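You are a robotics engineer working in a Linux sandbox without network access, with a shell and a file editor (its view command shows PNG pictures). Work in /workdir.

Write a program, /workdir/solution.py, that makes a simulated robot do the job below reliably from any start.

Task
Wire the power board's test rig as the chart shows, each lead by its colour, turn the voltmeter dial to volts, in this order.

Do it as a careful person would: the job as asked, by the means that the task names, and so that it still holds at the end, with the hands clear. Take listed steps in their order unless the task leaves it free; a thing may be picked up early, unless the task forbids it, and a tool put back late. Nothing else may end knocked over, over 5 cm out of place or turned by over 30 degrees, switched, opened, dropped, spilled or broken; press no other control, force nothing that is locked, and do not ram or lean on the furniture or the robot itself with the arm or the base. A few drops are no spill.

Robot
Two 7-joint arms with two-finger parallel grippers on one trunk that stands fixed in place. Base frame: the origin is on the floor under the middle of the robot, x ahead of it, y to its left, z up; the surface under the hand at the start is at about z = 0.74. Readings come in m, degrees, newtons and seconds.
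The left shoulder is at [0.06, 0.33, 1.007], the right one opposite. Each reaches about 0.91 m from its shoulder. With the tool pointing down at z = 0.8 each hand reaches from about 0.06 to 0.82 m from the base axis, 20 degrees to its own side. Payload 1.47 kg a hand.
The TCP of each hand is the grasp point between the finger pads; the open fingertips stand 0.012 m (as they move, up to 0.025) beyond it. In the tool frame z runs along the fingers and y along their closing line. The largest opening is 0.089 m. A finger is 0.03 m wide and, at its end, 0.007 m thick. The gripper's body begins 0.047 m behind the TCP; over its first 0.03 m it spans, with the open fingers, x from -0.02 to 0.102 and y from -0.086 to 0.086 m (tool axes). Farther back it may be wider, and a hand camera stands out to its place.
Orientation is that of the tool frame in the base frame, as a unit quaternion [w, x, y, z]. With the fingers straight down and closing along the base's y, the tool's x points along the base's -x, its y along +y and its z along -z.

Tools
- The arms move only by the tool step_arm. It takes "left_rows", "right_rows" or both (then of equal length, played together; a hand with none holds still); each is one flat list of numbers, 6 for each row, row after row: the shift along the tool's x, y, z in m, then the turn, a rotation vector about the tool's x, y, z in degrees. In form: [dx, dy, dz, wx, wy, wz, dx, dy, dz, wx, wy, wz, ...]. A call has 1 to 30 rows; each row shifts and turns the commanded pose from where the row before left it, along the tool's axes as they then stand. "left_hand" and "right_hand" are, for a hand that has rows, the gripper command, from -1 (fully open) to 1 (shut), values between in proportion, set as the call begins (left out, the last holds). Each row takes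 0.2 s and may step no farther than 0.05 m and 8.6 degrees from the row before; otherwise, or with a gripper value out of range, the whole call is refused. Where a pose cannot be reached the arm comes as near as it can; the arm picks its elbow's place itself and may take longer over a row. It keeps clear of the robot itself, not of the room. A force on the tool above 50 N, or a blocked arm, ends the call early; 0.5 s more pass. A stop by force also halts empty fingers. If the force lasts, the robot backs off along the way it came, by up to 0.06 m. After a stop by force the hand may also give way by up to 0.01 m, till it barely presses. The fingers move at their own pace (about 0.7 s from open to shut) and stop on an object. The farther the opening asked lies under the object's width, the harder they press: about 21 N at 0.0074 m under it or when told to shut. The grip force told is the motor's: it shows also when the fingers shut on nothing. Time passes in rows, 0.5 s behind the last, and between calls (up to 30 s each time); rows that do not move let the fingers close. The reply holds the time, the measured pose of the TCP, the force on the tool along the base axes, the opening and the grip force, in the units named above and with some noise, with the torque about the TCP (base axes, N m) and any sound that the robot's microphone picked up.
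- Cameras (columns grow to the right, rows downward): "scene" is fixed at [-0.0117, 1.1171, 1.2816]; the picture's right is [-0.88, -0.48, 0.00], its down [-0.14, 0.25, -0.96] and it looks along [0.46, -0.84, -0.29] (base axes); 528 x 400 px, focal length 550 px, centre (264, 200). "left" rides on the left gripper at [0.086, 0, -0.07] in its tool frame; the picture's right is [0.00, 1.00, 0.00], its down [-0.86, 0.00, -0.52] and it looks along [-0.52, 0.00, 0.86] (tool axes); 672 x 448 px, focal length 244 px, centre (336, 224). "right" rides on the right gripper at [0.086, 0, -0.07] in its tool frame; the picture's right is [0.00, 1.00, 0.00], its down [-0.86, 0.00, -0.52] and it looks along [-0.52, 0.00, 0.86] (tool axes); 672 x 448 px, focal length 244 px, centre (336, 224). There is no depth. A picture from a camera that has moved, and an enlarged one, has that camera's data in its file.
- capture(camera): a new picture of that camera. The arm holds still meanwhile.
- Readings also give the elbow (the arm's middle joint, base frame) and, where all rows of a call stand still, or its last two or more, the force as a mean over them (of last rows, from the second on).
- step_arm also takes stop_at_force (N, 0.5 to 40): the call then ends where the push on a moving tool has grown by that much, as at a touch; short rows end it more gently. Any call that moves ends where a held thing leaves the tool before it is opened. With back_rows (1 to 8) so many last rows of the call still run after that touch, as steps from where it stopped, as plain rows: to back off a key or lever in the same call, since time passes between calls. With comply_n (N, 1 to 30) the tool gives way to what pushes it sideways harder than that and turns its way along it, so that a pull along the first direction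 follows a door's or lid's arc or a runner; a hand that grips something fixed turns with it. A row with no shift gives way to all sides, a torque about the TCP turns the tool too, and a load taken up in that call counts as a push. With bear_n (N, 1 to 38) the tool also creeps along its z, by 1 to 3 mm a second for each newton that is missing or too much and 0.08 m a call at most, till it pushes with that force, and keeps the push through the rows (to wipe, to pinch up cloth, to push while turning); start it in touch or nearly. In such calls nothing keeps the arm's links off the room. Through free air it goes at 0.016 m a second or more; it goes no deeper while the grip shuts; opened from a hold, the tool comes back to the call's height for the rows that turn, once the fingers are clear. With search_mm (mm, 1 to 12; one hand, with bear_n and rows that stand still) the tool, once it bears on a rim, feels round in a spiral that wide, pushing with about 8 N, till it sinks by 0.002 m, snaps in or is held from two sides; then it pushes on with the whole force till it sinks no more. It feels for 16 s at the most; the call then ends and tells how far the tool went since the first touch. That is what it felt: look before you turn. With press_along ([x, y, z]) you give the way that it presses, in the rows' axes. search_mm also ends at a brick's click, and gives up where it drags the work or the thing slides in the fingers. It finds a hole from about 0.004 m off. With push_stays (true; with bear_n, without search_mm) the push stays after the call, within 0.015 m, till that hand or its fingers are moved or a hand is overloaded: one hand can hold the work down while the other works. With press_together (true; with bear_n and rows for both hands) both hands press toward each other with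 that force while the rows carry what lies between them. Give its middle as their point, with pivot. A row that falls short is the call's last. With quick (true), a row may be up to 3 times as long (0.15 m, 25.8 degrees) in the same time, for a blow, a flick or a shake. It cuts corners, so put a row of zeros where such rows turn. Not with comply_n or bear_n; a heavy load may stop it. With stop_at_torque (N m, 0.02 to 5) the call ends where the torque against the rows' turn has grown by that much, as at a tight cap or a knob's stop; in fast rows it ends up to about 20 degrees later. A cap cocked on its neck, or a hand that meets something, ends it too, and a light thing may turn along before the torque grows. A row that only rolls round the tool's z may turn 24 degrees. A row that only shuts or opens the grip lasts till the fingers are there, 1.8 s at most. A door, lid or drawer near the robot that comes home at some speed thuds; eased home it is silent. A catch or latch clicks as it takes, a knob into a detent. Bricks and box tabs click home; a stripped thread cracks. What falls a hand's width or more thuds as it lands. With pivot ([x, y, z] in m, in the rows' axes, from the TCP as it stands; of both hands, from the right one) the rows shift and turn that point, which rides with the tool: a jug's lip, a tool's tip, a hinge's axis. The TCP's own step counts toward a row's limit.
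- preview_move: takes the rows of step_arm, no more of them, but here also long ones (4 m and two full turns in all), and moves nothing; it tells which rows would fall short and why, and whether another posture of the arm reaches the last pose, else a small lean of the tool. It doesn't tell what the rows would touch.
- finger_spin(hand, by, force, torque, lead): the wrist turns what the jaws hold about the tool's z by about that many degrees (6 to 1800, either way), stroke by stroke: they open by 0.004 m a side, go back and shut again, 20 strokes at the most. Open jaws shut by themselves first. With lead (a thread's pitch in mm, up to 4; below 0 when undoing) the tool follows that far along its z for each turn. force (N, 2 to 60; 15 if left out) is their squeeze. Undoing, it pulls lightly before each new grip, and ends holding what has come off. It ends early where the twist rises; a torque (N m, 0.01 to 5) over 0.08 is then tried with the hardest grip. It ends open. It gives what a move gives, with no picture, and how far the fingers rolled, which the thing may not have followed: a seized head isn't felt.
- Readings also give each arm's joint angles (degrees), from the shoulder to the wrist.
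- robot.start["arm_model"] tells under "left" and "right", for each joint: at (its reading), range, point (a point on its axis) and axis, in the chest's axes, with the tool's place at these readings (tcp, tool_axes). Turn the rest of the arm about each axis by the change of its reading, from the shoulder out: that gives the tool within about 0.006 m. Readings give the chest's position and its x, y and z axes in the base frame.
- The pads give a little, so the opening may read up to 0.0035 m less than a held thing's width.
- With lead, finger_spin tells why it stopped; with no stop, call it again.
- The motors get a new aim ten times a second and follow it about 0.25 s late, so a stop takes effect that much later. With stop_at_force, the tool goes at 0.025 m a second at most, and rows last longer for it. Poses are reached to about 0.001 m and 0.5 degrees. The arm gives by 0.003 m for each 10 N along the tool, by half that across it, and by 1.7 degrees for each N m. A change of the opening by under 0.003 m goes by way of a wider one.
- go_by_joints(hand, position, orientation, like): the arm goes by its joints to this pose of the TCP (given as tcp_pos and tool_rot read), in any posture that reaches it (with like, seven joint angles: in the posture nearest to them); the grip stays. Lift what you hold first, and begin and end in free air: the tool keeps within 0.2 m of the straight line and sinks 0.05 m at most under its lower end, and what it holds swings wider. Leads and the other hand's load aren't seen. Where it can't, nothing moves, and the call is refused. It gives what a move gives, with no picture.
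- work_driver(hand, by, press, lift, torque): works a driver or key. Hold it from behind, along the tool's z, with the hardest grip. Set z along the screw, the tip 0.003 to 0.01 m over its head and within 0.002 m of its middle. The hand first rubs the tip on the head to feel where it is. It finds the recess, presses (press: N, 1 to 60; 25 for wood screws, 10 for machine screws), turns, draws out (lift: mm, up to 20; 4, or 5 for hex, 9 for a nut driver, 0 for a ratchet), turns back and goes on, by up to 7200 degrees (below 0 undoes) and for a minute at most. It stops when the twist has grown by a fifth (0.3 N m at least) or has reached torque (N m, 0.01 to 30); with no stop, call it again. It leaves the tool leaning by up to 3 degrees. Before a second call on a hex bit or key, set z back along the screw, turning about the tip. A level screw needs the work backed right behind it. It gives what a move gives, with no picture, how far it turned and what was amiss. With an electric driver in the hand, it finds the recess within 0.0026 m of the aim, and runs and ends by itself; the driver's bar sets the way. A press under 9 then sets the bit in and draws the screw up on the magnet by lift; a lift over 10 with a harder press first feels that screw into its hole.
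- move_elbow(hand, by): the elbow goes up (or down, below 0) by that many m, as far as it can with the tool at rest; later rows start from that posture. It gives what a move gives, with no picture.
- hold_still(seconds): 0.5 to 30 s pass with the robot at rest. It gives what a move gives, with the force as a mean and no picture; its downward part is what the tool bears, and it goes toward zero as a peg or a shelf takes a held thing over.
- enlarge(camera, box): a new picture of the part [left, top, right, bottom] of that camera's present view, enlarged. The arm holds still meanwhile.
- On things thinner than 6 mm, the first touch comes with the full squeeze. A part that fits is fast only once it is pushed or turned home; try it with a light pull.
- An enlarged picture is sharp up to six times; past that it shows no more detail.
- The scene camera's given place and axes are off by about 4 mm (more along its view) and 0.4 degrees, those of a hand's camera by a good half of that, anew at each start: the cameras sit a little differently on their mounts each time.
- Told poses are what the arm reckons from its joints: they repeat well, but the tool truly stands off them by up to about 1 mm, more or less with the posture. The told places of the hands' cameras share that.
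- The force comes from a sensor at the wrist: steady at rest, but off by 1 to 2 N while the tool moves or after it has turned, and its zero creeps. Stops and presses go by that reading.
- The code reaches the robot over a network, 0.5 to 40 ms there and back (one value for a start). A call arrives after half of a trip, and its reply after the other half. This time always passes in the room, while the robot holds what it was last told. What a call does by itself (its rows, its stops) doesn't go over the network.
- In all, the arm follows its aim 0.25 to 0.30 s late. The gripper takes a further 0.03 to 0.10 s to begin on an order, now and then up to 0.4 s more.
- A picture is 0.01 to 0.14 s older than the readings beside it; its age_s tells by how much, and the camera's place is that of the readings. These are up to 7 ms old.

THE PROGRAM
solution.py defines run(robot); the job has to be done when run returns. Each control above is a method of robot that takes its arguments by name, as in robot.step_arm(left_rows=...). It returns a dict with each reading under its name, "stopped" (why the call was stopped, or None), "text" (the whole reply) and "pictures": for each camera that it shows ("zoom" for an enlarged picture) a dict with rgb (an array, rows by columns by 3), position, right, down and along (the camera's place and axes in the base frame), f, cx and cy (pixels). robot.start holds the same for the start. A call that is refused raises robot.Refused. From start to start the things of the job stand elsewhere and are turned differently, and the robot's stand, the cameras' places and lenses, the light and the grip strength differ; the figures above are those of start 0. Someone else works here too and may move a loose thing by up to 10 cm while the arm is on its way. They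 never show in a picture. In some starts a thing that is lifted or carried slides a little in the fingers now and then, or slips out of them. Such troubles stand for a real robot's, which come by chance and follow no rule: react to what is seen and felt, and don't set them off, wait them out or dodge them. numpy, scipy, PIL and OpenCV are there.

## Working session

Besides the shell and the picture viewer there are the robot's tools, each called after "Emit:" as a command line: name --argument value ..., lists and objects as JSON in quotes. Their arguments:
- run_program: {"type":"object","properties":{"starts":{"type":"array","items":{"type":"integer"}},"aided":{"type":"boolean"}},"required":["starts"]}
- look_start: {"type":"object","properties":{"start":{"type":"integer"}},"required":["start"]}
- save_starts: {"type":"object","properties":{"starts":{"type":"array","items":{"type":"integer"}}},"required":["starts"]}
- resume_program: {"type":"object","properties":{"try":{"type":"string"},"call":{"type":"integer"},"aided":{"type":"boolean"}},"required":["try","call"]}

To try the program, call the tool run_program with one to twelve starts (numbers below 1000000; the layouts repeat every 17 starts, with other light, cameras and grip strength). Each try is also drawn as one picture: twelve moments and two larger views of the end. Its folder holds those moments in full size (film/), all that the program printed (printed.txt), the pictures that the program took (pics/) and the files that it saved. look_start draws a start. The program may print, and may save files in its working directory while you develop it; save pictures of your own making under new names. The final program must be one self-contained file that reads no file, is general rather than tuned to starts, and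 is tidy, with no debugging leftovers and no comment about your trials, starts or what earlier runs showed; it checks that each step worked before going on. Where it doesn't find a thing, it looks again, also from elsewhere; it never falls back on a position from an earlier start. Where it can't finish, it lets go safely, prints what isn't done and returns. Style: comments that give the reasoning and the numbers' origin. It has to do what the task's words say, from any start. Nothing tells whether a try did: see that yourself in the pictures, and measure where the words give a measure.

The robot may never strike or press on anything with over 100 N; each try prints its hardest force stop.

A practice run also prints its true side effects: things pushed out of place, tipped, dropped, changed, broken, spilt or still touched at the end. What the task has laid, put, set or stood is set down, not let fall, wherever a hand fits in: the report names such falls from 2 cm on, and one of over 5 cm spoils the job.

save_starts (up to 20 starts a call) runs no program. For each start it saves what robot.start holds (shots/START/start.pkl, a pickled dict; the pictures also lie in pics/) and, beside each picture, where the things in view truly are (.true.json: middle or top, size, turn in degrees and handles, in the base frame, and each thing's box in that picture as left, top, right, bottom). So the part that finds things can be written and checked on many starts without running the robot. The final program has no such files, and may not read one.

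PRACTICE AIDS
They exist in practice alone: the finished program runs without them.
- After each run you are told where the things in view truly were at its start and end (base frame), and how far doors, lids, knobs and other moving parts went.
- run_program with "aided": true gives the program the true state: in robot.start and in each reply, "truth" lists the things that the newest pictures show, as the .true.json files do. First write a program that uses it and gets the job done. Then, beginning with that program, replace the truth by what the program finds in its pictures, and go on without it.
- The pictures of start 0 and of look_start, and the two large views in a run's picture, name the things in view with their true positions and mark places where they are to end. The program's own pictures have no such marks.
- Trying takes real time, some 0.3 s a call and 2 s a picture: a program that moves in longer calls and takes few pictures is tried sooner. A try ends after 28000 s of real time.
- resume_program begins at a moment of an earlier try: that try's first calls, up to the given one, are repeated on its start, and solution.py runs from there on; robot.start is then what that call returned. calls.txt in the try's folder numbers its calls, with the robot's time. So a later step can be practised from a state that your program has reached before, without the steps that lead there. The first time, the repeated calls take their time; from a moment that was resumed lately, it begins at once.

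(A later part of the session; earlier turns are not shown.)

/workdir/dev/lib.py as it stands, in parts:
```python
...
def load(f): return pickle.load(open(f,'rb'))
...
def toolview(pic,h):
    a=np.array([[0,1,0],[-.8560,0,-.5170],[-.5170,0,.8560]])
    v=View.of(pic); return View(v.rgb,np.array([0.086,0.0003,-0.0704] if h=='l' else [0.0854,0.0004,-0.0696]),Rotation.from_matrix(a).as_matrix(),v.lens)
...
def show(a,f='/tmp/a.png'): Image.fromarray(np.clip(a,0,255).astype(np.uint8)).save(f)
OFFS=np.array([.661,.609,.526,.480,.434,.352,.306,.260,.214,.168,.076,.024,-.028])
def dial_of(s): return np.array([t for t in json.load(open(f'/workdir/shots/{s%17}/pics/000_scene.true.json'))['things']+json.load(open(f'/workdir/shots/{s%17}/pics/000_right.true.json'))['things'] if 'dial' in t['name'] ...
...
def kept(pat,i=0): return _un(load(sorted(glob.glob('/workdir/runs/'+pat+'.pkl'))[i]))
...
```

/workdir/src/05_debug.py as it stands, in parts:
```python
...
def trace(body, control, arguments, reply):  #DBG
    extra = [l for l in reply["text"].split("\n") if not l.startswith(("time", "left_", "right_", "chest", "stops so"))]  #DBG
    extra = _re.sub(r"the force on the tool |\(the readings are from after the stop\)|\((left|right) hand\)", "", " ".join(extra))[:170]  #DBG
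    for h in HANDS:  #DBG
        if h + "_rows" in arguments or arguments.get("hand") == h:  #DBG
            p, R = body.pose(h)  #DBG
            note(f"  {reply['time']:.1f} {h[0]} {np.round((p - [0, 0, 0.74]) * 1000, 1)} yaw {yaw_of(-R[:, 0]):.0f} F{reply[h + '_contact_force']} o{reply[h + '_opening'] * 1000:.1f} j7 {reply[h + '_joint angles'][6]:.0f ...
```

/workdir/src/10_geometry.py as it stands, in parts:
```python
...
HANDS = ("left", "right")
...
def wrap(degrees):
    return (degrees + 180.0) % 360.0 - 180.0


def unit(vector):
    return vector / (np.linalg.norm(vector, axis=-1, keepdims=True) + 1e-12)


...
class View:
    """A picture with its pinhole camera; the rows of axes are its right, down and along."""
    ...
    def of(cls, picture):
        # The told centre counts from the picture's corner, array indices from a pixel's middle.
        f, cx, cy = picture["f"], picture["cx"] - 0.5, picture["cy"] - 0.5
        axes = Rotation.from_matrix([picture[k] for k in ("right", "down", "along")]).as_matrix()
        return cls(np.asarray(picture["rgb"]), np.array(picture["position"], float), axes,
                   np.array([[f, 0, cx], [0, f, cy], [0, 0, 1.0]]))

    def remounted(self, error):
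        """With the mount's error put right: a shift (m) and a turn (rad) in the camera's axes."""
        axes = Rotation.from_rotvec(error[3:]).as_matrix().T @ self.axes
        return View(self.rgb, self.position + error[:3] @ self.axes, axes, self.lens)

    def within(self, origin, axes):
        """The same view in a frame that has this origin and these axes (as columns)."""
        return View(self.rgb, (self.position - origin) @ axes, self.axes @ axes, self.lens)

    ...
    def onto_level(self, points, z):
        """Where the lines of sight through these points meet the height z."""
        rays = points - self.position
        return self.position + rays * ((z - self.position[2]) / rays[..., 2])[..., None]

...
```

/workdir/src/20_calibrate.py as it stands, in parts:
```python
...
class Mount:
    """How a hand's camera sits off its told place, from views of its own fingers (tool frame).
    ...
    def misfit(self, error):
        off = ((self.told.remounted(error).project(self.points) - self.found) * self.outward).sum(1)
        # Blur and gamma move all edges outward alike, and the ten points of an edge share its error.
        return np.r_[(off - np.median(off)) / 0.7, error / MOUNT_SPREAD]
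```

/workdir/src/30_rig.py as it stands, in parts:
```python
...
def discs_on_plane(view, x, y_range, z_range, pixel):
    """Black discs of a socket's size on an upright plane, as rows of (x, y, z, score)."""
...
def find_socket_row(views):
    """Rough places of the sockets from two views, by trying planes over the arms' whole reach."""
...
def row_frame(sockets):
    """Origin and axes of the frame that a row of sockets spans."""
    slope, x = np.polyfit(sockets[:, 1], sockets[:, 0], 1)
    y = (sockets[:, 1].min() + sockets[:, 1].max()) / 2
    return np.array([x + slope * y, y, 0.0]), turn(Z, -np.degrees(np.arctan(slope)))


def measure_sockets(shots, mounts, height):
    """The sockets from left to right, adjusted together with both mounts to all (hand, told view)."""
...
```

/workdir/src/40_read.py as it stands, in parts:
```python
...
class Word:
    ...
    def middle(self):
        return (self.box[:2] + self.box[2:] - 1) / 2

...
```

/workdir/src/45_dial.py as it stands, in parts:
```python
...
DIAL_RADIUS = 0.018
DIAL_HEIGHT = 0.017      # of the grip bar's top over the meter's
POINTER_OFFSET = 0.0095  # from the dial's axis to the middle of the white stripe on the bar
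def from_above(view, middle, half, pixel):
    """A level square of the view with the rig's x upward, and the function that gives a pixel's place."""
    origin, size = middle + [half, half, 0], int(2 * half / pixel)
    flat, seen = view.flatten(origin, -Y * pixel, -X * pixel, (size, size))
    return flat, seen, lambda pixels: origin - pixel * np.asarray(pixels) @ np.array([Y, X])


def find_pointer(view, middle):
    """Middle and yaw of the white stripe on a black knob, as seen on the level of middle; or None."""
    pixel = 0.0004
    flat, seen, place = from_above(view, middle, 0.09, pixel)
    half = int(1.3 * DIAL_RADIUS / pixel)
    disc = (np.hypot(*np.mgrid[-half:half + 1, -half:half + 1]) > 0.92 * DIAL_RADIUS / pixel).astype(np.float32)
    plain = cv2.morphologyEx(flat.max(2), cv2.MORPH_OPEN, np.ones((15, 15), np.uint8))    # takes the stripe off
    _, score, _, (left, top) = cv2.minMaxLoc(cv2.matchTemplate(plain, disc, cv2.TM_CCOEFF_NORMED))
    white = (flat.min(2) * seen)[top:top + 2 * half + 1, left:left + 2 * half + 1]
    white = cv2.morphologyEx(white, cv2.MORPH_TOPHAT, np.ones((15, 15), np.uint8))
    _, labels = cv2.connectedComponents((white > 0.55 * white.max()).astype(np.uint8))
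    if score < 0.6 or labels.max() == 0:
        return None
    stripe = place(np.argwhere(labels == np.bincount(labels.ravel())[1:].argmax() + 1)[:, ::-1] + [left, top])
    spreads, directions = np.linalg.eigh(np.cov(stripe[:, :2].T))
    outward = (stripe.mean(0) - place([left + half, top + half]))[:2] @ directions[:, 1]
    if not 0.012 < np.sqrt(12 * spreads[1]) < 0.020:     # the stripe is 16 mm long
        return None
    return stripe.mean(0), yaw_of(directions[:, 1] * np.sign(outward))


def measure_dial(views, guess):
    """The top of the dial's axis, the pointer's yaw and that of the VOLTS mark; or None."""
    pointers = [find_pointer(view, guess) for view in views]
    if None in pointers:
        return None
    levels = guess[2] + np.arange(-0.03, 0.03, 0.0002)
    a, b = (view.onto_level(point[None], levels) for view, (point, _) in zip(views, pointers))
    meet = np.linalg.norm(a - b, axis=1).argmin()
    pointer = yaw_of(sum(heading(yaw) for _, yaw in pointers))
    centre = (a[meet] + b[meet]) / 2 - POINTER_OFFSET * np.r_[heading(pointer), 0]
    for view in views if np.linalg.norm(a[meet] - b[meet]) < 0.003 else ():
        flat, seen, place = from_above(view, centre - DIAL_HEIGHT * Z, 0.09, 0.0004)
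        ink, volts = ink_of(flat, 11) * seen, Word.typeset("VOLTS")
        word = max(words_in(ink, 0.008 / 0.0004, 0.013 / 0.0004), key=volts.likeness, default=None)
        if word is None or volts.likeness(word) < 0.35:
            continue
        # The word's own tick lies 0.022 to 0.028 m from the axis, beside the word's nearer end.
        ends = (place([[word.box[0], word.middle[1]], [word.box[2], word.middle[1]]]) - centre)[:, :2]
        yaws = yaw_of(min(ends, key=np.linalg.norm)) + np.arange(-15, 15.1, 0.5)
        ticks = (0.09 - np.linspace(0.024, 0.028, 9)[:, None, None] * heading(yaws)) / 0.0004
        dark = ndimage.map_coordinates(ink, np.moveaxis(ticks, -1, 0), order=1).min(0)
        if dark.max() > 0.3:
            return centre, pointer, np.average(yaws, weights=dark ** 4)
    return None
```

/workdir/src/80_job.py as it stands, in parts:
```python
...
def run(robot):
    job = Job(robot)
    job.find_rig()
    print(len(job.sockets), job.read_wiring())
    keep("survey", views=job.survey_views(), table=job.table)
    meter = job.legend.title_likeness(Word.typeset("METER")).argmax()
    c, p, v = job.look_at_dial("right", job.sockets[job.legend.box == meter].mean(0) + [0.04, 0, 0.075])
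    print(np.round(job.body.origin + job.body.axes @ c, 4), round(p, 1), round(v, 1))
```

Emit:
run_program --starts '[1,3,4,7,8,9,10,11,12,14,15,16]'

```text
start 1: the program ran to its end; ended at 25 s after 24 calls; force stops 0; side effects: none; picture: runs/009_start1/film.png
truly, at the start (base frame, m): red test lead middle [0.419, 0.19, 0.743]; red test plug middle [0.548, 0.209, 0.746], turned 86.0 degrees; red test plug middle [0.544, 0.153, 0.746], turned 86.0 degrees; yellow test lead middle [0.327, 0.258, 0.741]; yellow test plug middle [0.447, 0.309, 0.746], turned 101.0 degrees; yellow test plug middle [0.458, 0.254, 0.746], turned 101.0 degrees; blue test lead middle [0.405, -0.123, 0.745]; blue test plug middle [0.534, -0.135, 0.746], turned 72.0 degrees; blue test plug middle [0.517, -0.197, 0.746], turned 69.0 degrees; green test lead middle [0.396, 0.03, 0.743]; green test plug middle [0.517, -0.017, 0.746], turned 56.0 degrees; green test plug middle [0.486, -0.064, 0.746], turned 56.0 degrees; black test lead middle [0.481, -0.172, 0.744]; black test plug middle [0.596, -0.23, 0.746], turned 53.0 degrees; black test plug middle [0.563, -0.276, 0.746], turned 54.0 degrees; voltmeter dial middle [0.685, -0.285, 0.848], turned to 0.0 degrees (shut 0.0, open 120.0)
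truly, at the end (base frame, m): red test lead middle [0.419, 0.19, 0.743]; red test plug middle [0.548, 0.209, 0.746], turned 86.0 degrees; red test plug middle [0.544, 0.153, 0.746], turned 86.0 degrees; yellow test lead middle [0.327, 0.258, 0.741]; yellow test plug middle [0.447, 0.309, 0.746], turned 101.0 degrees; yellow test plug middle [0.458, 0.254, 0.746], turned 101.0 degrees; blue test lead middle [0.405, -0.123, 0.745]; blue test plug middle [0.534, -0.135, 0.746], turned 72.0 degrees; blue test plug middle [0.517, -0.197, 0.746], turned 69.0 degrees; green test lead middle [0.396, 0.03, 0.743]; green test plug middle [0.517, -0.017, 0.746], turned 56.0 degrees; green test plug middle [0.486, -0.064, 0.746], turned 56.0 degrees; black test lead middle [0.481, -0.172, 0.744]; black test plug middle [0.596, -0.23, 0.746], turned 53.0 degrees; black test plug middle [0.563, -0.276, 0.746], turned 54.0 degrees; voltmeter dial middle [0.685, -0.285, 0.848], turned to 0.0 degrees (shut 0.0, open 120.0)
truly, parts that move: voltmeter dial turns from 0 (shut) to 120 (open) degrees: 0 at the start, 0 to 0 on the way, 0 at the end
13 {'red': (2, 0), 'yellow': (1, 5), 'green': (8, 10), 'blue': (3, 6), 'black': (9, 11)}
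[ 0.6848 -0.2847  0.8589] 150.0 90.8

start 3: the program ran to its end; ended at 25 s after 24 calls; force stops 0; side effects: none; picture: runs/009_start3/film.png
truly, at the start (base frame, m): red test lead middle [0.451, 0.237, 0.743]; red test plug middle [0.582, 0.233, 0.746], turned 82.0 degrees; red test plug middle [0.567, 0.181, 0.746], turned 78.0 degrees; yellow test lead middle [0.441, 0.298, 0.744]; yellow test plug middle [0.565, 0.362, 0.746], turned 116.0 degrees; yellow test plug middle [0.56, 0.299, 0.746], turned 109.0 degrees; blue test lead middle [0.443, -0.05, 0.744]; blue test plug middle [0.57, -0.018, 0.746], turned 93.0 degrees; blue test plug middle [0.572, -0.074, 0.746], turned 87.0 degrees; green test lead middle [0.526, -0.083, 0.744]; green test plug middle [0.638, -0.018, 0.746], turned 108.0 degrees; green test plug middle [0.657, -0.071, 0.746], turned 110.0 degrees; black test lead middle [0.445, -0.116, 0.743]; black test plug middle [0.567, -0.167, 0.746], turned 57.0 degrees; black test plug middle [0.532, -0.21, 0.746], turned 57.0 degrees; voltmeter dial middle [0.735, -0.235, 0.848], turned to 0.0 degrees (shut 0.0, open 120.0)
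truly, at the end (base frame, m): red test lead middle [0.451, 0.237, 0.743]; red test plug middle [0.582, 0.233, 0.746], turned 82.0 degrees; red test plug middle [0.567, 0.181, 0.746], turned 78.0 degrees; yellow test lead middle [0.441, 0.298, 0.744]; yellow test plug middle [0.565, 0.362, 0.746], turned 116.0 degrees; yellow test plug middle [0.56, 0.299, 0.746], turned 109.0 degrees; blue test lead middle [0.443, -0.05, 0.744]; blue test plug middle [0.57, -0.018, 0.746], turned 93.0 degrees; blue test plug middle [0.572, -0.074, 0.746], turned 87.0 degrees; green test lead middle [0.526, -0.083, 0.744]; green test plug middle [0.638, -0.018, 0.746], turned 108.0 degrees; green test plug middle [0.657, -0.071, 0.746], turned 110.0 degrees; black test plug middle [0.567, -0.167, 0.746], turned 57.0 degrees; voltmeter dial middle [0.735, -0.235, 0.848], turned to 0.0 degrees (shut 0.0, open 120.0)
truly, parts that move: voltmeter dial turns from 0 (shut) to 120 (open) degrees: 0 at the start, 0 to 0 on the way, 0 at the end
13 {'red': (2, 0), 'yellow': (1, 5), 'green': (8, 10), 'blue': (3, 6), 'black': (9, 11)}
[ 0.7344 -0.2358  0.8615] 150.0 90.3

start 4: the program ran to its end; ended at 27 s after 24 calls; force stops 0; side effects: none; picture: runs/009_start4/film.png
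truly, at the start (base frame, m): red test lead middle [0.337, 0.085, 0.743]; red test plug middle [0.457, 0.139, 0.746], turned 102.0 degrees; red test plug middle [0.467, 0.083, 0.746], turned 99.0 degrees; yellow test lead middle [0.315, 0.359, 0.743]; yellow test plug middle [0.445, 0.346, 0.746], turned 72.0 degrees; yellow test plug middle [0.428, 0.292, 0.746], turned 72.0 degrees; blue test lead middle [0.336, -0.231, 0.743]; blue test plug middle [0.429, -0.139, 0.746], turned 122.0 degrees; blue test plug middle [0.459, -0.187, 0.746], turned 120.0 degrees; green test lead middle [0.34, 0.005, 0.743]; green test plug middle [0.471, -0.002, 0.746], turned 78.0 degrees; green test plug middle [0.455, -0.056, 0.746], turned 76.0 degrees; black test lead middle [0.368, -0.241, 0.745]; black test plug middle [0.488, -0.294, 0.746], turned 54.0 degrees; black test plug middle [0.454, -0.339, 0.746], turned 53.0 degrees; voltmeter dial middle [0.585, -0.285, 0.848], turned to 0.0 degrees (shut 0.0, open 120.0)
truly, at the end (base frame, m): red test lead middle [0.337, 0.085, 0.743]; red test plug middle [0.457, 0.139, 0.746], turned 102.0 degrees; red test plug middle [0.467, 0.083, 0.746], turned 99.0 degrees; yellow test lead middle [0.315, 0.359, 0.743]; yellow test plug middle [0.445, 0.346, 0.746], turned 72.0 degrees; yellow test plug middle [0.428, 0.292, 0.746], turned 72.0 degrees; blue test lead middle [0.336, -0.231, 0.743]; blue test plug middle [0.429, -0.139, 0.746], turned 122.0 degrees; blue test plug middle [0.459, -0.187, 0.746], turned 120.0 degrees; green test lead middle [0.34, 0.005, 0.743]; green test plug middle [0.471, -0.002, 0.746], turned 78.0 degrees; green test plug middle [0.455, -0.056, 0.746], turned 76.0 degrees; black test lead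 middle [0.368, -0.241, 0.745]; black test plug middle [0.488, -0.294, 0.746], turned 54.0 degrees; black test plug middle [0.454, -0.339, 0.746], turned 53.0 degrees; voltmeter dial middle [0.585, -0.285, 0.848], turned to 0.0 degrees (shut 0.0, open 120.0)
truly, parts that move: voltmeter dial turns from 0 (shut) to 120 (open) degrees: 0 at the start, 0 to 0 on the way, 0 at the end
13 {'red': (2, 0), 'yellow': (1, 5), 'green': (8, 10), 'blue': (3, 6), 'black': (9, 11)}
[ 0.5841 -0.2843  0.8607] 150.0 90.9

start 7: the program ran to its end; ended at 26 s after 24 calls; force stops 0; side effects: none; picture: runs/009_start7/film.png
truly, at the start (base frame, m): red test lead middle [0.327, 0.087, 0.742]; red test plug middle [0.457, 0.102, 0.746], turned 84.0 degrees; red test plug middle [0.451, 0.047, 0.746], turned 84.0 degrees; yellow test lead middle [0.404, 0.24, 0.743]; yellow test plug middle [0.528, 0.282, 0.746], turned 96.0 degrees; yellow test plug middle [0.534, 0.226, 0.746], turned 96.0 degrees; blue test lead middle [0.423, -0.186, 0.743]; blue test plug middle [0.538, -0.123, 0.746], turned 106.0 degrees; blue test plug middle [0.553, -0.177, 0.746], turned 106.0 degrees; green test lead middle [0.438, -0.044, 0.743]; green test plug middle [0.558, 0.008, 0.746], turned 101.0 degrees; green test plug middle [0.569, -0.048, 0.746], turned 101.0 degrees; black test lead middle [0.444, -0.36, 0.743]; black test plug middle [0.574, -0.37, 0.746], turned 73.0 degrees; black test plug middle [0.558, -0.424, 0.746], turned 73.0 degrees; voltmeter dial middle [0.685, -0.335, 0.848], turned to 0.0 degrees (shut 0.0, open 120.0)
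truly, at the end (base frame, m): red test lead middle [0.327, 0.087, 0.742]; red test plug middle [0.457, 0.102, 0.746], turned 84.0 degrees; red test plug middle [0.451, 0.047, 0.746], turned 84.0 degrees; yellow test lead middle [0.404, 0.24, 0.743]; yellow test plug middle [0.528, 0.282, 0.746], turned 96.0 degrees; yellow test plug middle [0.534, 0.226, 0.746], turned 96.0 degrees; blue test lead middle [0.423, -0.186, 0.743]; blue test plug middle [0.538, -0.123, 0.746], turned 106.0 degrees; blue test plug middle [0.553, -0.177, 0.746], turned 106.0 degrees; green test lead middle [0.438, -0.044, 0.743]; green test plug middle [0.558, 0.008, 0.746], turned 101.0 degrees; green test plug middle [0.569, -0.048, 0.746], turned 101.0 degrees; black test lead middle [0.444, -0.36, 0.743]; black test plug middle [0.574, -0.37, 0.746], turned 73.0 degrees; black test plug middle [0.558, -0.424, 0.746], turned 73.0 degrees; voltmeter dial middle [0.685, -0.335, 0.848], turned to 0.0 degrees (shut 0.0, open 120.0)
truly, parts that move: voltmeter dial turns from 0 (shut) to 120 (open) degrees: 0 at the start, 0 to 0 on the way, 0 at the end
13 {'red': (2, 0), 'yellow': (1, 5), 'green': (8, 10), 'blue': (3, 6), 'black': (9, 11)}
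[ 0.6849 -0.3344  0.8609] 149.9 91.4

start 8: the program ran to its end; ended at 30 s after 25 calls; force stops 0; side effects: none; picture: runs/009_start8/film.png
truly, at the start (base frame, m): red test lead middle [0.321, 0.085, 0.743]; red test plug middle [0.449, 0.061, 0.746], turned 67.0 degrees; red test plug middle [0.427, 0.009, 0.746], turned 67.0 degrees; yellow test lead middle [0.285, 0.187, 0.742]; yellow test plug middle [0.412, 0.219, 0.746], turned 92.0 degrees; yellow test plug middle [0.414, 0.163, 0.746], turned 92.0 degrees; blue test lead middle [0.398, -0.315, 0.743]; blue test plug middle [0.51, -0.254, 0.746], turned 103.0 degrees; blue test plug middle [0.531, -0.305, 0.746], turned 105.0 degrees; green test lead middle [0.405, -0.058, 0.743]; green test plug middle [0.532, -0.087, 0.746], turned 65.0 degrees; green test plug middle [0.508, -0.138, 0.746], turned 65.0 degrees; black test lead middle [0.414, -0.355, 0.745]; black test plug middle [0.542, -0.383, 0.746], turned 71.0 degrees; black test plug middle [0.518, -0.431, 0.746], turned 70.0 degrees; voltmeter dial middle [0.635, -0.385, 0.848], turned to 0.0 degrees (shut 0.0, open 120.0)
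truly, at the end (base frame, m): red test lead middle [0.321, 0.085, 0.743]; red test plug middle [0.449, 0.061, 0.746], turned 67.0 degrees; red test plug middle [0.427, 0.009, 0.746], turned 67.0 degrees; yellow test lead middle [0.285, 0.187, 0.742]; yellow test plug middle [0.412, 0.219, 0.746], turned 92.0 degrees; yellow test plug middle [0.414, 0.163, 0.746], turned 92.0 degrees; blue test lead middle [0.398, -0.315, 0.743]; blue test plug middle [0.51, -0.254, 0.746], turned 103.0 degrees; blue test plug middle [0.531, -0.305, 0.746], turned 105.0 degrees; green test lead middle [0.405, -0.058, 0.743]; green test plug middle [0.532, -0.087, 0.746], turned 65.0 degrees; green test plug middle [0.508, -0.138, 0.746], turned 65.0 degrees; black test lead middle [0.414, -0.355, 0.745]; black test plug middle [0.542, -0.383, 0.746], turned 71.0 degrees; black test plug middle [0.518, -0.431, 0.746], turned 70.0 degrees; voltmeter dial middle [0.635, -0.385, 0.848], turned to 0.0 degrees (shut 0.0, open 120.0)
truly, parts that move: voltmeter dial turns from 0 (shut) to 120 (open) degrees: 0 at the start, 0 to 0 on the way, 0 at the end
13 {'red': (2, 0), 'yellow': (1, 5), 'green': (8, 10), 'blue': (3, 6), 'black': (9, 11)}
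[ 0.6313 -0.3716  0.8603] -120.1 82.7

start 9: the program ran to its end; ended at 25 s after 24 calls; force stops 0; side effects: none; picture: runs/009_start9/film.png
truly, at the start (base frame, m): red test lead middle [0.479, 0.071, 0.743]; red test plug middle [0.601, 0.117, 0.746], turned 98.0 degrees; red test plug middle [0.609, 0.061, 0.746], turned 98.0 degrees; yellow test lead middle [0.525, 0.276, 0.743]; yellow test plug middle [0.655, 0.282, 0.746], turned 80.0 degrees; yellow test plug middle [0.646, 0.226, 0.746], turned 80.0 degrees; blue test lead middle [0.483, -0.144, 0.743]; blue test plug middle [0.613, -0.158, 0.746], turned 71.0 degrees; blue test plug middle [0.595, -0.211, 0.746], turned 71.0 degrees; green test lead middle [0.519, -0.044, 0.743]; green test plug middle [0.636, 0.014, 0.746], turned 104.0 degrees; green test plug middle [0.65, -0.04, 0.746], turned 104.0 degrees; black test lead middle [0.448, -0.282, 0.743]; black test plug middle [0.578, -0.29, 0.746], turned 74.0 degrees; black test plug middle [0.563, -0.344, 0.746], turned 74.0 degrees; voltmeter dial middle [0.735, -0.335, 0.848], turned to 0.0 degrees (shut 0.0, open 120.0)
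truly, at the end (base frame, m): red test lead middle [0.479, 0.071, 0.743]; red test plug middle [0.601, 0.117, 0.746], turned 98.0 degrees; red test plug middle [0.609, 0.061, 0.746], turned 98.0 degrees; yellow test lead middle [0.525, 0.276, 0.743]; yellow test plug middle [0.655, 0.282, 0.746], turned 80.0 degrees; yellow test plug middle [0.646, 0.226, 0.746], turned 80.0 degrees; blue test lead middle [0.483, -0.144, 0.743]; blue test plug middle [0.613, -0.158, 0.746], turned 71.0 degrees; blue test plug middle [0.595, -0.211, 0.746], turned 71.0 degrees; green test lead middle [0.519, -0.044, 0.743]; green test plug middle [0.636, 0.014, 0.746], turned 104.0 degrees; green test plug middle [0.65, -0.04, 0.746], turned 104.0 degrees; black test lead middle [0.448, -0.282, 0.743]; black test plug middle [0.578, -0.29, 0.746], turned 74.0 degrees; black test plug middle [0.563, -0.344, 0.746], turned 74.0 degrees; voltmeter dial middle [0.735, -0.335, 0.848], turned to 0.0 degrees (shut 0.0, open 120.0)
truly, parts that move: voltmeter dial turns from 0 (shut) to 120 (open) degrees: 0 at the start, 0 to 0 on the way, 0 at the end
13 {'red': (2, 0), 'yellow': (1, 5), 'green': (8, 10), 'blue': (3, 6), 'black': (9, 11)}
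[ 0.7346 -0.3354  0.8598] 149.8 90.8

start 10: the program ran to its end; ended at 25 s after 24 calls; force stops 0; side effects: none; picture: runs/009_start10/film.png
truly, at the start (base frame, m): red test lead middle [0.482, 0.274, 0.743]; red test plug middle [0.613, 0.28, 0.746], turned 80.0 degrees; red test plug middle [0.603, 0.225, 0.746], turned 80.0 degrees; yellow test lead middle [0.389, 0.291, 0.742]; yellow test plug middle [0.482, 0.383, 0.746], turned 122.0 degrees; yellow test plug middle [0.511, 0.335, 0.746], turned 121.0 degrees; blue test lead middle [0.512, 0.035, 0.743]; blue test plug middle [0.644, 0.02, 0.746], turned 72.0 degrees; blue test plug middle [0.621, -0.031, 0.746], turned 77.0 degrees; green test lead middle [0.503, 0.068, 0.745]; green test plug middle [0.615, 0.135, 0.746], turned 113.0 degrees; green test plug middle [0.63, 0.088, 0.746], turned 105.0 degrees; black test lead middle [0.489, -0.268, 0.743]; black test plug middle [0.577, -0.171, 0.746], turned 126.0 degrees; black test plug middle [0.61, -0.217, 0.746], turned 126.0 degrees; voltmeter dial middle [0.735, -0.185, 0.848], turned to 0.0 degrees (shut 0.0, open 120.0)
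truly, at the end (base frame, m): red test lead middle [0.482, 0.274, 0.743]; red test plug middle [0.613, 0.28, 0.746], turned 80.0 degrees; red test plug middle [0.603, 0.225, 0.746], turned 80.0 degrees; yellow test lead middle [0.389, 0.291, 0.742]; yellow test plug middle [0.482, 0.383, 0.746], turned 122.0 degrees; yellow test plug middle [0.511, 0.335, 0.746], turned 121.0 degrees; blue test lead middle [0.512, 0.035, 0.743]; blue test plug middle [0.644, 0.02, 0.746], turned 72.0 degrees; blue test plug middle [0.621, -0.031, 0.746], turned 77.0 degrees; green test lead middle [0.503, 0.068, 0.745]; green test plug middle [0.615, 0.135, 0.746], turned 113.0 degrees; green test plug middle [0.63, 0.088, 0.746], turned 105.0 degrees; black test lead middle [0.489, -0.268, 0.743]; black test plug middle [0.577, -0.171, 0.746], turned 126.0 degrees; black test plug middle [0.61, -0.217, 0.746], turned 126.0 degrees; voltmeter dial middle [0.735, -0.185, 0.848], turned to 0.0 degrees (shut 0.0, open 120.0)
truly, parts that move: voltmeter dial turns from 0 (shut) to 120 (open) degrees: 0 at the start, 0 to 0 on the way, 0 at the end
13 {'red': (2, 0), 'yellow': (1, 5), 'green': (8, 10), 'blue': (3, 6), 'black': (9, 11)}
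[ 0.7313 -0.1714  0.8613] -120.0 81.9

start 11: the program ran to its end; ended at 25 s after 24 calls; force stops 0; side effects: none; picture: runs/009_start11/film.png
truly, at the start (base frame, m): red test lead middle [0.369, -0.074, 0.743]; red test plug middle [0.468, 0.011, 0.746], turned 118.0 degrees; red test plug middle [0.494, -0.039, 0.746], turned 118.0 degrees; yellow test lead middle [0.413, 0.041, 0.743]; yellow test plug middle [0.527, 0.104, 0.746], turned 106.0 degrees; yellow test plug middle [0.543, 0.05, 0.746], turned 106.0 degrees; blue test lead middle [0.442, -0.217, 0.743]; blue test plug middle [0.566, -0.166, 0.746], turned 105.0 degrees; blue test plug middle [0.565, -0.208, 0.746], turned 108.0 degrees; green test lead middle [0.452, -0.087, 0.743]; green test plug middle [0.575, -0.045, 0.746], turned 97.0 degrees; green test plug middle [0.582, -0.101, 0.746], turned 97.0 degrees; black test lead middle [0.45, -0.296, 0.743]; black test plug middle [0.578, -0.258, 0.746], turned 101.0 degrees; black test plug middle [0.575, -0.318, 0.746], turned 94.0 degrees; voltmeter dial middle [0.685, -0.385, 0.848], turned to 0.0 degrees (shut 0.0, open 120.0)
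truly, at the end (base frame, m): red test lead middle [0.369, -0.074, 0.743]; red test plug middle [0.468, 0.011, 0.746], turned 118.0 degrees; red test plug middle [0.494, -0.039, 0.746], turned 118.0 degrees; yellow test lead middle [0.413, 0.041, 0.743]; yellow test plug middle [0.527, 0.104, 0.746], turned 106.0 degrees; yellow test plug middle [0.543, 0.05, 0.746], turned 106.0 degrees; blue test lead middle [0.442, -0.217, 0.743]; blue test plug middle [0.566, -0.166, 0.746], turned 105.0 degrees; blue test plug middle [0.565, -0.208, 0.746], turned 108.0 degrees; green test lead middle [0.452, -0.087, 0.743]; green test plug middle [0.575, -0.045, 0.746], turned 97.0 degrees; green test plug middle [0.582, -0.101, 0.746], turned 97.0 degrees; black test lead middle [0.45, -0.296, 0.743]; black test plug middle [0.578, -0.258, 0.746], turned 101.0 degrees; black test plug middle [0.575, -0.318, 0.746], turned 94.0 degrees; voltmeter dial middle [0.685, -0.385, 0.848], turned to 0.0 degrees (shut 0.0, open 120.0)
truly, parts that move: voltmeter dial turns from 0 (shut) to 120 (open) degrees: 0 at the start, 0 to 0 on the way, 0 at the end
13 {'red': (2, 0), 'yellow': (1, 5), 'green': (8, 10), 'blue': (3, 6), 'black': (9, 11)}
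[ 0.6852 -0.3848  0.8601] 149.8 90.6

start 12: the program crashed; ended at 19 s after 25 calls; force stops 0; side effects: none; picture: runs/009_start12/film.png
truly, at the start (base frame, m): red test lead middle [0.522, 0.082, 0.743]; red test plug middle [0.641, 0.136, 0.746], turned 102.0 degrees; red test plug middle [0.652, 0.081, 0.746], turned 102.0 degrees; yellow test lead middle [0.471, 0.256, 0.743]; yellow test plug middle [0.601, 0.257, 0.746], turned 78.0 degrees; yellow test plug middle [0.589, 0.202, 0.746], turned 78.0 degrees; blue test lead middle [0.441, -0.221, 0.743]; blue test plug middle [0.522, -0.11, 0.746], turned 129.0 degrees; blue test plug middle [0.582, -0.213, 0.746], turned 110.0 degrees; green test lead middle [0.532, -0.125, 0.743]; green test plug middle [0.635, -0.045, 0.746], turned 119.0 degrees; green test plug middle [0.659, -0.095, 0.746], turned 118.0 degrees; black test lead middle [0.468, -0.334, 0.743]; black test plug middle [0.591, -0.289, 0.746], turned 98.0 degrees; black test plug middle [0.598, -0.344, 0.746], turned 98.0 degrees; voltmeter dial middle [0.735, -0.335, 0.848], turned to 0.0 degrees (shut 0.0, open 120.0)
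truly, at the end (base frame, m): red test lead middle [0.522, 0.082, 0.743]; red test plug middle [0.641, 0.136, 0.746], turned 102.0 degrees; red test plug middle [0.652, 0.081, 0.746], turned 102.0 degrees; yellow test lead middle [0.471, 0.256, 0.743]; yellow test plug middle [0.601, 0.257, 0.746], turned 78.0 degrees; yellow test plug middle [0.589, 0.202, 0.746], turned 78.0 degrees; blue test lead middle [0.441, -0.221, 0.743]; blue test plug middle [0.522, -0.11, 0.746], turned 129.0 degrees; blue test plug middle [0.582, -0.213, 0.746], turned 110.0 degrees; green test lead middle [0.532, -0.125, 0.743]; green test plug middle [0.635, -0.045, 0.746], turned 119.0 degrees; green test plug middle [0.659, -0.095, 0.746], turned 118.0 degrees; black test lead middle [0.468, -0.334, 0.743]; black test plug middle [0.591, -0.289, 0.746], turned 98.0 degrees; black test plug middle [0.598, -0.344, 0.746], turned 98.0 degrees; voltmeter dial middle [0.735, -0.335, 0.848], turned to 0.0 degrees (shut 0.0, open 120.0)
truly, parts that move: voltmeter dial turns from 0 (shut) to 120 (open) degrees: 0 at the start, 0 to 0 on the way, 0 at the end
Traceback (most recent call last):
  File "solution.py", line 878, in run
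    job.find_rig()
    ~~~~~~~~~~~~^^
  File "solution.py", line 833, in find_rig
    raise Trouble("the sockets couldn't be measured")
<run_path>.Trouble: the sockets couldn't be measured

start 14: the program ran to its end; ended at 26 s after 24 calls; force stops 0; side effects: none; picture: runs/009_start14/film.png
truly, at the start (base frame, m): red test lead middle [0.424, 0.117, 0.743]; red test plug middle [0.554, 0.119, 0.746], turned 78.0 degrees; red test plug middle [0.543, 0.064, 0.746], turned 78.0 degrees; yellow test lead middle [0.367, 0.229, 0.742]; yellow test plug middle [0.493, 0.263, 0.746], turned 93.0 degrees; yellow test plug middle [0.496, 0.207, 0.746], turned 93.0 degrees; blue test lead middle [0.461, -0.167, 0.743]; blue test plug middle [0.588, -0.137, 0.746], turned 91.0 degrees; blue test plug middle [0.589, -0.193, 0.746], turned 91.0 degrees; green test lead middle [0.39, -0.065, 0.743]; green test plug middle [0.516, -0.029, 0.746], turned 94.0 degrees; green test plug middle [0.519, -0.085, 0.746], turned 94.0 degrees; black test lead middle [0.465, -0.411, 0.743]; black test plug middle [0.569, -0.332, 0.746], turned 115.0 degrees; black test plug middle [0.592, -0.383, 0.746], turned 115.0 degrees; voltmeter dial middle [0.685, -0.285, 0.848], turned to 0.0 degrees (shut 0.0, open 120.0)
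truly, at the end (base frame, m): red test lead middle [0.424, 0.117, 0.743]; red test plug middle [0.554, 0.119, 0.746], turned 78.0 degrees; red test plug middle [0.543, 0.064, 0.746], turned 78.0 degrees; yellow test lead middle [0.367, 0.229, 0.742]; yellow test plug middle [0.493, 0.263, 0.746], turned 93.0 degrees; yellow test plug middle [0.496, 0.207, 0.746], turned 93.0 degrees; blue test lead middle [0.461, -0.167, 0.743]; blue test plug middle [0.588, -0.137, 0.746], turned 91.0 degrees; blue test plug middle [0.589, -0.193, 0.746], turned 91.0 degrees; green test lead middle [0.39, -0.065, 0.743]; green test plug middle [0.516, -0.029, 0.746], turned 94.0 degrees; green test plug middle [0.519, -0.085, 0.746], turned 94.0 degrees; black test lead middle [0.465, -0.411, 0.743]; black test plug middle [0.569, -0.332, 0.746], turned 115.0 degrees; black test plug middle [0.592, -0.383, 0.746], turned 115.0 degrees; voltmeter dial middle [0.685, -0.285, 0.848], turned to 0.0 degrees (shut 0.0, open 120.0)
truly, parts that move: voltmeter dial turns from 0 (shut) to 120 (open) degrees: 0 at the start, 0 to 0 on the way, 0 at the end
13 {'red': (2, 0), 'yellow': (1, 5), 'green': (8, 10), 'blue': (3, 6), 'black': (9, 11)}
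[ 0.6844 -0.2842  0.8601] 149.8 91.1

start 15: the program ran to its end; ended at 26 s after 24 calls; force stops 0; side effects: none; picture: runs/009_start15/film.png
truly, at the start (base frame, m): red test lead middle [0.418, 0.03, 0.743]; red test plug middle [0.547, 0.046, 0.746], turned 85.0 degrees; red test plug middle [0.542, -0.01, 0.746], turned 85.0 degrees; yellow test lead middle [0.359, 0.124, 0.743]; yellow test plug middle [0.479, 0.176, 0.746], turned 101.0 degrees; yellow test plug middle [0.49, 0.121, 0.746], turned 101.0 degrees; blue test lead middle [0.342, -0.249, 0.743]; blue test plug middle [0.473, -0.251, 0.746], turned 77.0 degrees; blue test plug middle [0.46, -0.305, 0.746], turned 77.0 degrees; green test lead middle [0.333, -0.168, 0.743]; green test plug middle [0.458, -0.131, 0.746], turned 94.0 degrees; green test plug middle [0.462, -0.187, 0.746], turned 94.0 degrees; black test lead middle [0.346, -0.423, 0.743]; black test plug middle [0.462, -0.365, 0.746], turned 105.0 degrees; black test plug middle [0.476, -0.419, 0.746], turned 105.0 degrees; voltmeter dial middle [0.635, -0.385, 0.848], turned to 0.0 degrees (shut 0.0, open 120.0)
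truly, at the end (base frame, m): red test lead middle [0.418, 0.03, 0.743]; red test plug middle [0.547, 0.046, 0.746], turned 85.0 degrees; red test plug middle [0.542, -0.01, 0.746], turned 85.0 degrees; yellow test lead middle [0.359, 0.124, 0.743]; yellow test plug middle [0.479, 0.176, 0.746], turned 101.0 degrees; yellow test plug middle [0.49, 0.121, 0.746], turned 101.0 degrees; blue test lead middle [0.342, -0.249, 0.743]; blue test plug middle [0.473, -0.251, 0.746], turned 77.0 degrees; blue test plug middle [0.46, -0.305, 0.746], turned 77.0 degrees; green test lead middle [0.333, -0.168, 0.743]; green test plug middle [0.458, -0.131, 0.746], turned 94.0 degrees; green test plug middle [0.462, -0.187, 0.746], turned 94.0 degrees; black test lead middle [0.346, -0.423, 0.743]; black test plug middle [0.462, -0.365, 0.746], turned 105.0 degrees; black test plug middle [0.476, -0.419, 0.746], turned 105.0 degrees; voltmeter dial middle [0.635, -0.385, 0.848], turned to 0.0 degrees (shut 0.0, open 120.0)
truly, parts that move: voltmeter dial turns from 0 (shut) to 120 (open) degrees: 0 at the start, 0 to 0 on the way, 0 at the end
13 {'red': (2, 0), 'yellow': (1, 5), 'green': (8, 10), 'blue': (3, 6), 'black': (9, 11)}
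[ 0.6346 -0.3839  0.8617] 150.0 90.9

start 16: the program ran to its end; ended at 25 s after 24 calls; force stops 0; side effects: none; picture: runs/009_start16/film.png
truly, at the start (base frame, m): red test lead middle [0.396, 0.169, 0.743]; red test plug middle [0.526, 0.162, 0.746], turned 75.0 degrees; red test plug middle [0.511, 0.108, 0.746], turned 75.0 degrees; yellow test lead middle [0.488, 0.319, 0.743]; yellow test plug middle [0.615, 0.349, 0.746], turned 91.0 degrees; yellow test plug middle [0.616, 0.293, 0.746], turned 91.0 degrees; blue test lead middle [0.507, -0.18, 0.743]; blue test plug middle [0.588, -0.078, 0.746], turned 127.0 degrees; blue test plug middle [0.624, -0.121, 0.746], turned 130.0 degrees; green test lead middle [0.461, 0.1, 0.743]; green test plug middle [0.591, 0.096, 0.746], turned 75.0 degrees; green test plug middle [0.577, 0.042, 0.746], turned 74.0 degrees; black test lead middle [0.454, -0.208, 0.745]; black test plug middle [0.585, -0.225, 0.746], turned 71.0 degrees; black test plug middle [0.564, -0.277, 0.746], turned 75.0 degrees; voltmeter dial middle [0.685, -0.285, 0.848], turned to 0.0 degrees (shut 0.0, open 120.0)
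truly, at the end (base frame, m): red test lead middle [0.396, 0.169, 0.743]; red test plug middle [0.526, 0.162, 0.746], turned 75.0 degrees; red test plug middle [0.511, 0.108, 0.746], turned 75.0 degrees; yellow test lead middle [0.488, 0.319, 0.743]; yellow test plug middle [0.615, 0.349, 0.746], turned 91.0 degrees; yellow test plug middle [0.616, 0.293, 0.746], turned 91.0 degrees; blue test lead middle [0.507, -0.18, 0.743]; blue test plug middle [0.588, -0.078, 0.746], turned 127.0 degrees; blue test plug middle [0.624, -0.121, 0.746], turned 130.0 degrees; green test lead middle [0.461, 0.1, 0.743]; green test plug middle [0.591, 0.096, 0.746], turned 75.0 degrees; green test plug middle [0.577, 0.042, 0.746], turned 74.0 degrees; black test lead middle [0.454, -0.208, 0.745]; black test plug middle [0.585, -0.225, 0.746], turned 71.0 degrees; black test plug middle [0.564, -0.277, 0.746], turned 75.0 degrees; voltmeter dial middle [0.685, -0.285, 0.848], turned to 0.0 degrees (shut 0.0, open 120.0)
truly, parts that move: voltmeter dial turns from 0 (shut) to 120 (open) degrees: 0 at the start, 0 to 0 on the way, 0 at the end
13 {'red': (2, 0), 'yellow': (1, 5), 'green': (8, 10), 'blue': (3, 6), 'black': (9, 11)}
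[ 0.685  -0.284   0.8602] 149.9 90.9
```

```bash
cd /workdir && ls runs/009_start12/pics | head -50 | tr '\n' ' '; cat runs/009_start12/pics/$(ls runs/009_start12/pics | grep json | grep -v true | head -1) | tr -d ' \n' | head -c 400; echo; cut -c1-150 runs/009_start12/log.txt | head -8; cat > dev/t15.py <<'E'
exec(open('dev/lib.py').read())
ims=[]
for s in [8,10]:
    d=kept(f'009_start{s}/k*_dial')
    for v in d['views']: ims.append(from_above(v,d['guess'],0.06,0.0004)[0]); print(find_pointer(v,d['guess']))
show(np.hstack(ims))
E
python dev/t15.py
```

```text
000_left.json 000_left.png 000_right.json 000_right.png 000_scene.json 000_scene.png 004_left.json 004_left.png 005_right.json 005_right.png 008_left.json 008_left.png 009_zoom.json 009_zoom.png 010_right.json 010_right.png 011_zoom.json 011_zoom.png 013_left.json 013_left.png 014_zoom.json 014_zoom.png 015_right.json 015_right.png 016_zoom.json 016_zoom.png 018_left.json 018_left.png 019_zoom.json 019_zoom.png 020_right.json 020_right.png 021_zoom.json 021_zoom.png 024_left.json 024_left.png 025_zoom.json 025_zoom.png 026_right.json 026_right.png 027_zoom.json 027_zoom.png {"position":[0.2336,0.0303,1.2401],"right":[-0.0021,1.0,0.0],"down":[0.8558,0.0019,0.5173],"along":[0.5173,0.0011,-0.8558],"f":244.5,"cx":336.0,"cy":224.0,"age_s":0.039}
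  1.9 l [329.8 160.2 310.1] yaw -0 F[-0.1, 0.5, -0.6] o88.8 j7 -117 
  3.4 r [ 330.3 -159.8  310.3] yaw -0 F[0.6, -0.2, 0.0] o88.8 j7 -117 
  4.4 l [330.2 160.  310.3] yaw -0 F[0.3, 0.5, -0.6] o88.8 j7 -117 left joints allow a turn about the tool's z of: [80.0, -360.0] right joints allow a
  4.4 r [ 330.4 -159.9  310.3] yaw 0 F[0.6, 0.2, -0.3] o88.8 j7 -117 left joints allow a turn about the tool's z of: [80.0, -360.0] right joints allow
  12.2 l [-120.   129.9  185.5] yaw 0 F[-0.3, -0.1, -0.8] o88.8 j7 -133 left joints allow a turn about the tool's z of: [40.0, -360.0] right joints al
  12.2 r [-120.7 -130.5  185.9] yaw -0 F[0.7, 0.3, -0.4] o88.8 j7 -140 left joints allow a turn about the tool's z of: [40.0, -360.0] right joints all
  14.0 l [-120.4  291.3  186.6] yaw -0 F[0.2, 0.4, -0.5] o88.8 j7 -156 left joints allow a turn about the tool's z of: [20.0, -330.0] right joints all
  14.0 r [-120.1 -291.4  185.9] yaw 0 F[0.6, 0.2, -0.6] o88.8 j7 -171 left joints allow a turn about the tool's z of: [20.0, -330.0] right joints allo
(array([ 0.03357333, -0.31311725,  0.85713603]), np.float64(-30.114573315506014))
(array([ 0.03346744, -0.3115386 ,  0.85713603]), np.float64(149.89588614382586))
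(array([ 0.03451667, -0.31218316,  0.85753291]), np.float64(-30.214719362123304))
(array([ 0.03339535, -0.31047538,  0.85753291]), np.float64(150.20658476097248))
```

View /tmp/a.png

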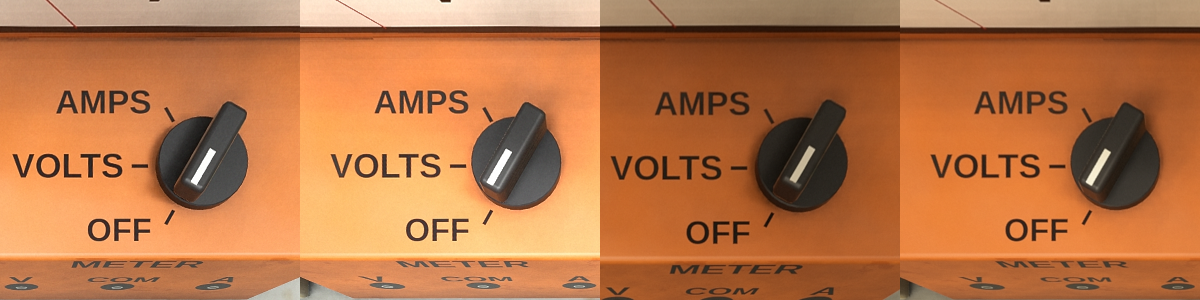

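```bash
cd /workdir && python - <<'E'
p='src/45_dial.py'; s=open(p).read()
s=s.replace("DIAL_HEIGHT = 0.017 ","DIAL_HEIGHT = 0.020 ")
s=s.replace("    outward = (stripe.mean(0) - place([left + half, top + half]))[:2] @ directions[:, 1]\n","    axis = view.onto_level(place([left + half, top + half]), middle[2] - 0.7 * DIAL_HEIGHT)    # the knob's skirt is lower\n    outward = (stripe.mean(0) - axis)[:2] @ directions[:, 1]\n")
s=s.replace("    if None in pointers:","    if None in pointers or abs(wrap(pointers[0][1] - pointers[1][1])) > 5:")
open(p,'w').write(s)
p='src/80_job.py'; s=open(p).read()
s=s.replace("[0.04, 0, 0.075]","[0.04, 0, 0.078]")
open(p,'w').write(s)
p='src/05_debug.py'; s=open(p).read()
s=s.replace('"chest", "stops so"','"chest", "stops so", "left joints", "right joints"')
open(p,'w').write(s)
E
cat > dev/t15.py <<'E'
exec(open('dev/lib.py').read())
for s in [1,3,4,7,8,9,10,11,14,15,16]:
    d=kept(f'009_start{s}/k*_dial'); r=kept(f'009_start{s}/k*_rig')
    c,p,v=measure_dial(d['views'],d['guess']+[0,0,.003]); D=dial_of(s)
    S=np.array([[D[0]-.04,D[1]+o,0.782] for o in OFFS]); e=(r['sockets']@r['axes'].T+r['origin']-S)*1000
    print(s,np.round((r['origin']+r['axes']@c-D)*1000,1),round(p,1),round(v,1),np.round(e.mean(0),1),np.round(np.abs(e).max(0),1))
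def pic(n):
    p=json.load(open(f'runs/009_start12/pics/{n}.json')); p['rgb']=np.array(Image.open(f'runs/009_start12/pics/{n}.png')); return p
N={'left':['000','004','008','013','018','024'],'right':['000','005','010','015','020','026']}
for k in (2,4,6):
  M={h:Mount([toolview(pic(n+'_'+h),h[0]) for n in N[h][:k]]) for h in HANDS}
  print(k,[(m.sure,np.round(m.error*1000,1),np.median(np.abs(m.misfit(m.error)))) for m in M.values()])
  if k==2: row=find_socket_row([View.of(pic(N[h][1]+'_'+h)).remounted(M[h].error) for h in HANDS]); print(np.round(row,3))
E
python dev/t15.py | sed 's/np.float64//g;s/np.True_/T/g'
```

```text
1 [-0.3  0.3 10.9] 149.9 87.9 [-0.4  0.6 -0.5] [0.7 1.  0.8]
3 [-0.7 -0.8 13.7] 150.2 87.5 [-0.4 -0.3  0.1] [0.8 0.8 0.6]
4 [-0.8  0.7 12.5] 149.9 88.2 [-1.   0.5  0.5] [1.2 1.7 0.7]
7 [-0.2  0.6 12.9] 150.0 88.6 [-0.1  0.5  0.5] [0.5 1.3 0.7]
8 [-0.2  0.4 12.3] 149.9 88.3 [-0.6  0.3 -0.1] [0.8 1.2 0.6]
9 [-0.3 -0.4 11.8] 149.9 88.1 [-0.3 -0.2  0.3] [0.8 0.8 0.7]
10 [-0.3  0.6 13.5] 150.1 87.3 [-0.8 -0.5  0.6] [1.3 1.4 0.9]
11 [ 0.2  0.2 12.1] 149.8 87.8 [0.9 0.9 0.4] [2.7 1.  1.3]
14 [-0.6  0.8 12.1] 149.9 88.4 [-0.2  0.5  0. ] [0.3 1.2 0.2]
15 [-0.3  1.  13.5] 150.0 88.2 [-1.1  0.7 -0.6] [1.4 1.5 0.9]
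16 [-0.1  1.  12.2] 150.0 88.2 [-0.9  0.7  0.3] [1.4 1.9 0.5]
2 [(T, array([ 0.8, -0.3,  0. , -0.6, -1. , -0.2]), (0.14827362319054105)), (T, array([-0.7,  0.7, -4.7, -0.3, -1. , -0.5]), (0.11291818312351756))]
[[ 0.7   -0.365  0.779]
 [ 0.7   -0.313  0.779]
 [ 0.7   -0.26   0.779]
 [ 0.7   -0.168  0.778]
 [ 0.7   -0.122  0.778]
 [ 0.7   -0.075  0.778]
 [ 0.7   -0.029  0.778]
 [ 0.695  0.017  0.781]
 [ 0.695  0.099  0.781]
 [ 0.695  0.145  0.781]
 [ 0.695  0.191  0.781]
 [ 0.695  0.275  0.781]
 [ 0.695  0.327  0.781]]
4 [(T, array([ 0.9, -0.2, -0.1, -0.5, -1.2,  1.3]), (0.19689355909074763)), (T, array([-0.7,  0.8, -4.7, -0.6, -0.4, -0.8]), (0.15634068124169334))]
6 [(T, array([ 0.8, -0.2, -0. , -0.5, -0.9,  0.5]), (0.17026427755224333)), (T, array([-0.7,  0.8, -4.7, -0.4, -0.5,  0.2]), (0.12505427789225682))]
```

```bash
cd /workdir && sed -i 's/DIAL_HEIGHT = 0.020 /DIAL_HEIGHT = 0.018 /' src/45_dial.py && cat >> dev/t15.py <<'E'
o,ax=row_frame(row)
shots=[(h,View.of(pic(n+'_'+h)).within(o,ax)) for h in HANDS for n in N[h][1:4]]+[(h,View.of(pic(n+'_zoom')).within(o,ax)) for h,n in zip(HANDS*2,['009','011','014','016'])]
for h,t in shots:
    v=t.remounted(M[h].error); d=discs_on_plane(v,0.0,(-.6,.6),(.76,.80),.0005); print(h,[(round(x[1],3),round(x[3],2)) for x in d if x[3]>.75 and unit(x[:3]-v.position)[0]>.5])
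print(np.round(measure_sockets(shots,M,.779),4))
E
python dev/t15.py | sed 's/np.float64//g;s/np.True_/T/g;s/[()]//g' | tail -23
```

```text
left [0.347, 0.92, 0.295, 0.9, 0.212, 0.89, 0.166, 0.91, 0.12, 0.92, 0.037, 0.95, -0.009, 0.94, -0.055, 0.93, -0.102, 0.92, -0.149, 0.92, -0.241, 0.93, -0.294, 0.95, -0.347, 0.94]
left [0.347, 0.93, 0.295, 0.94, 0.212, 0.9, 0.166, 0.89, 0.12, 0.88, 0.037, 0.94, -0.01, 0.94, -0.057, 0.93, -0.103, 0.93, -0.15, 0.94]
left [0.347, 0.94, 0.295, 0.94, 0.212, 0.88, 0.166, 0.92, 0.119, 0.91, 0.036, 0.94, -0.011, 0.95, -0.058, 0.95]
right [0.344, 0.9, 0.293, 0.9, 0.21, 0.91, 0.164, 0.92, 0.118, 0.9, 0.036, 0.91, -0.01, 0.92, -0.056, 0.92, -0.102, 0.91, -0.149, 0.92, -0.241, 0.91, -0.294, 0.92, -0.347, 0.92]
right [0.214, 0.94, 0.168, 0.94, 0.122, 0.94, 0.04, 0.95, -0.007, 0.96, -0.053, 0.95, -0.1, 0.95, -0.147, 0.96, -0.241, 0.95, -0.295, 0.95, -0.349, 0.95]
right [0.043, 0.95, -0.003, 0.95, -0.05, 0.95, -0.096, 0.95, -0.143, 0.96, -0.236, 0.95, -0.289, 0.95, -0.343, 0.96]
left [0.293, 0.79, 0.212, 0.88, 0.166, 0.88, 0.12, 0.86, 0.037, 0.92, -0.01, 0.93]
right [-0.007, 0.96, -0.053, 0.96, -0.1, 0.96, -0.147, 0.97, -0.241, 0.95, -0.294, 0.96]
left [0.347, 0.93, 0.295, 0.94, 0.212, 0.87, 0.166, 0.89]
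right [-0.143, 0.97, -0.236, 0.96, -0.289, 0.96, -0.343, 0.96]
[[ 7.000e-04  3.468e-01  7.823e-01]
 [ 5.000e-04  2.947e-01  7.820e-01]
 [-1.900e-03  2.116e-01  7.828e-01]
 [-2.100e-03  1.658e-01  7.825e-01]
 [-2.300e-03  1.197e-01  7.823e-01]
 [-3.600e-03  3.820e-02  7.827e-01]
 [-3.700e-03 -8.000e-03  7.823e-01]
 [-3.800e-03 -5.400e-02  7.820e-01]
 [-4.700e-03 -1.002e-01  7.821e-01]
 [-5.100e-03 -1.461e-01  7.821e-01]
 [-6.300e-03 -2.370e-01  7.820e-01]
 [-6.600e-03 -2.889e-01  7.819e-01]
 [-7.300e-03 -3.408e-01  7.819e-01]]
```

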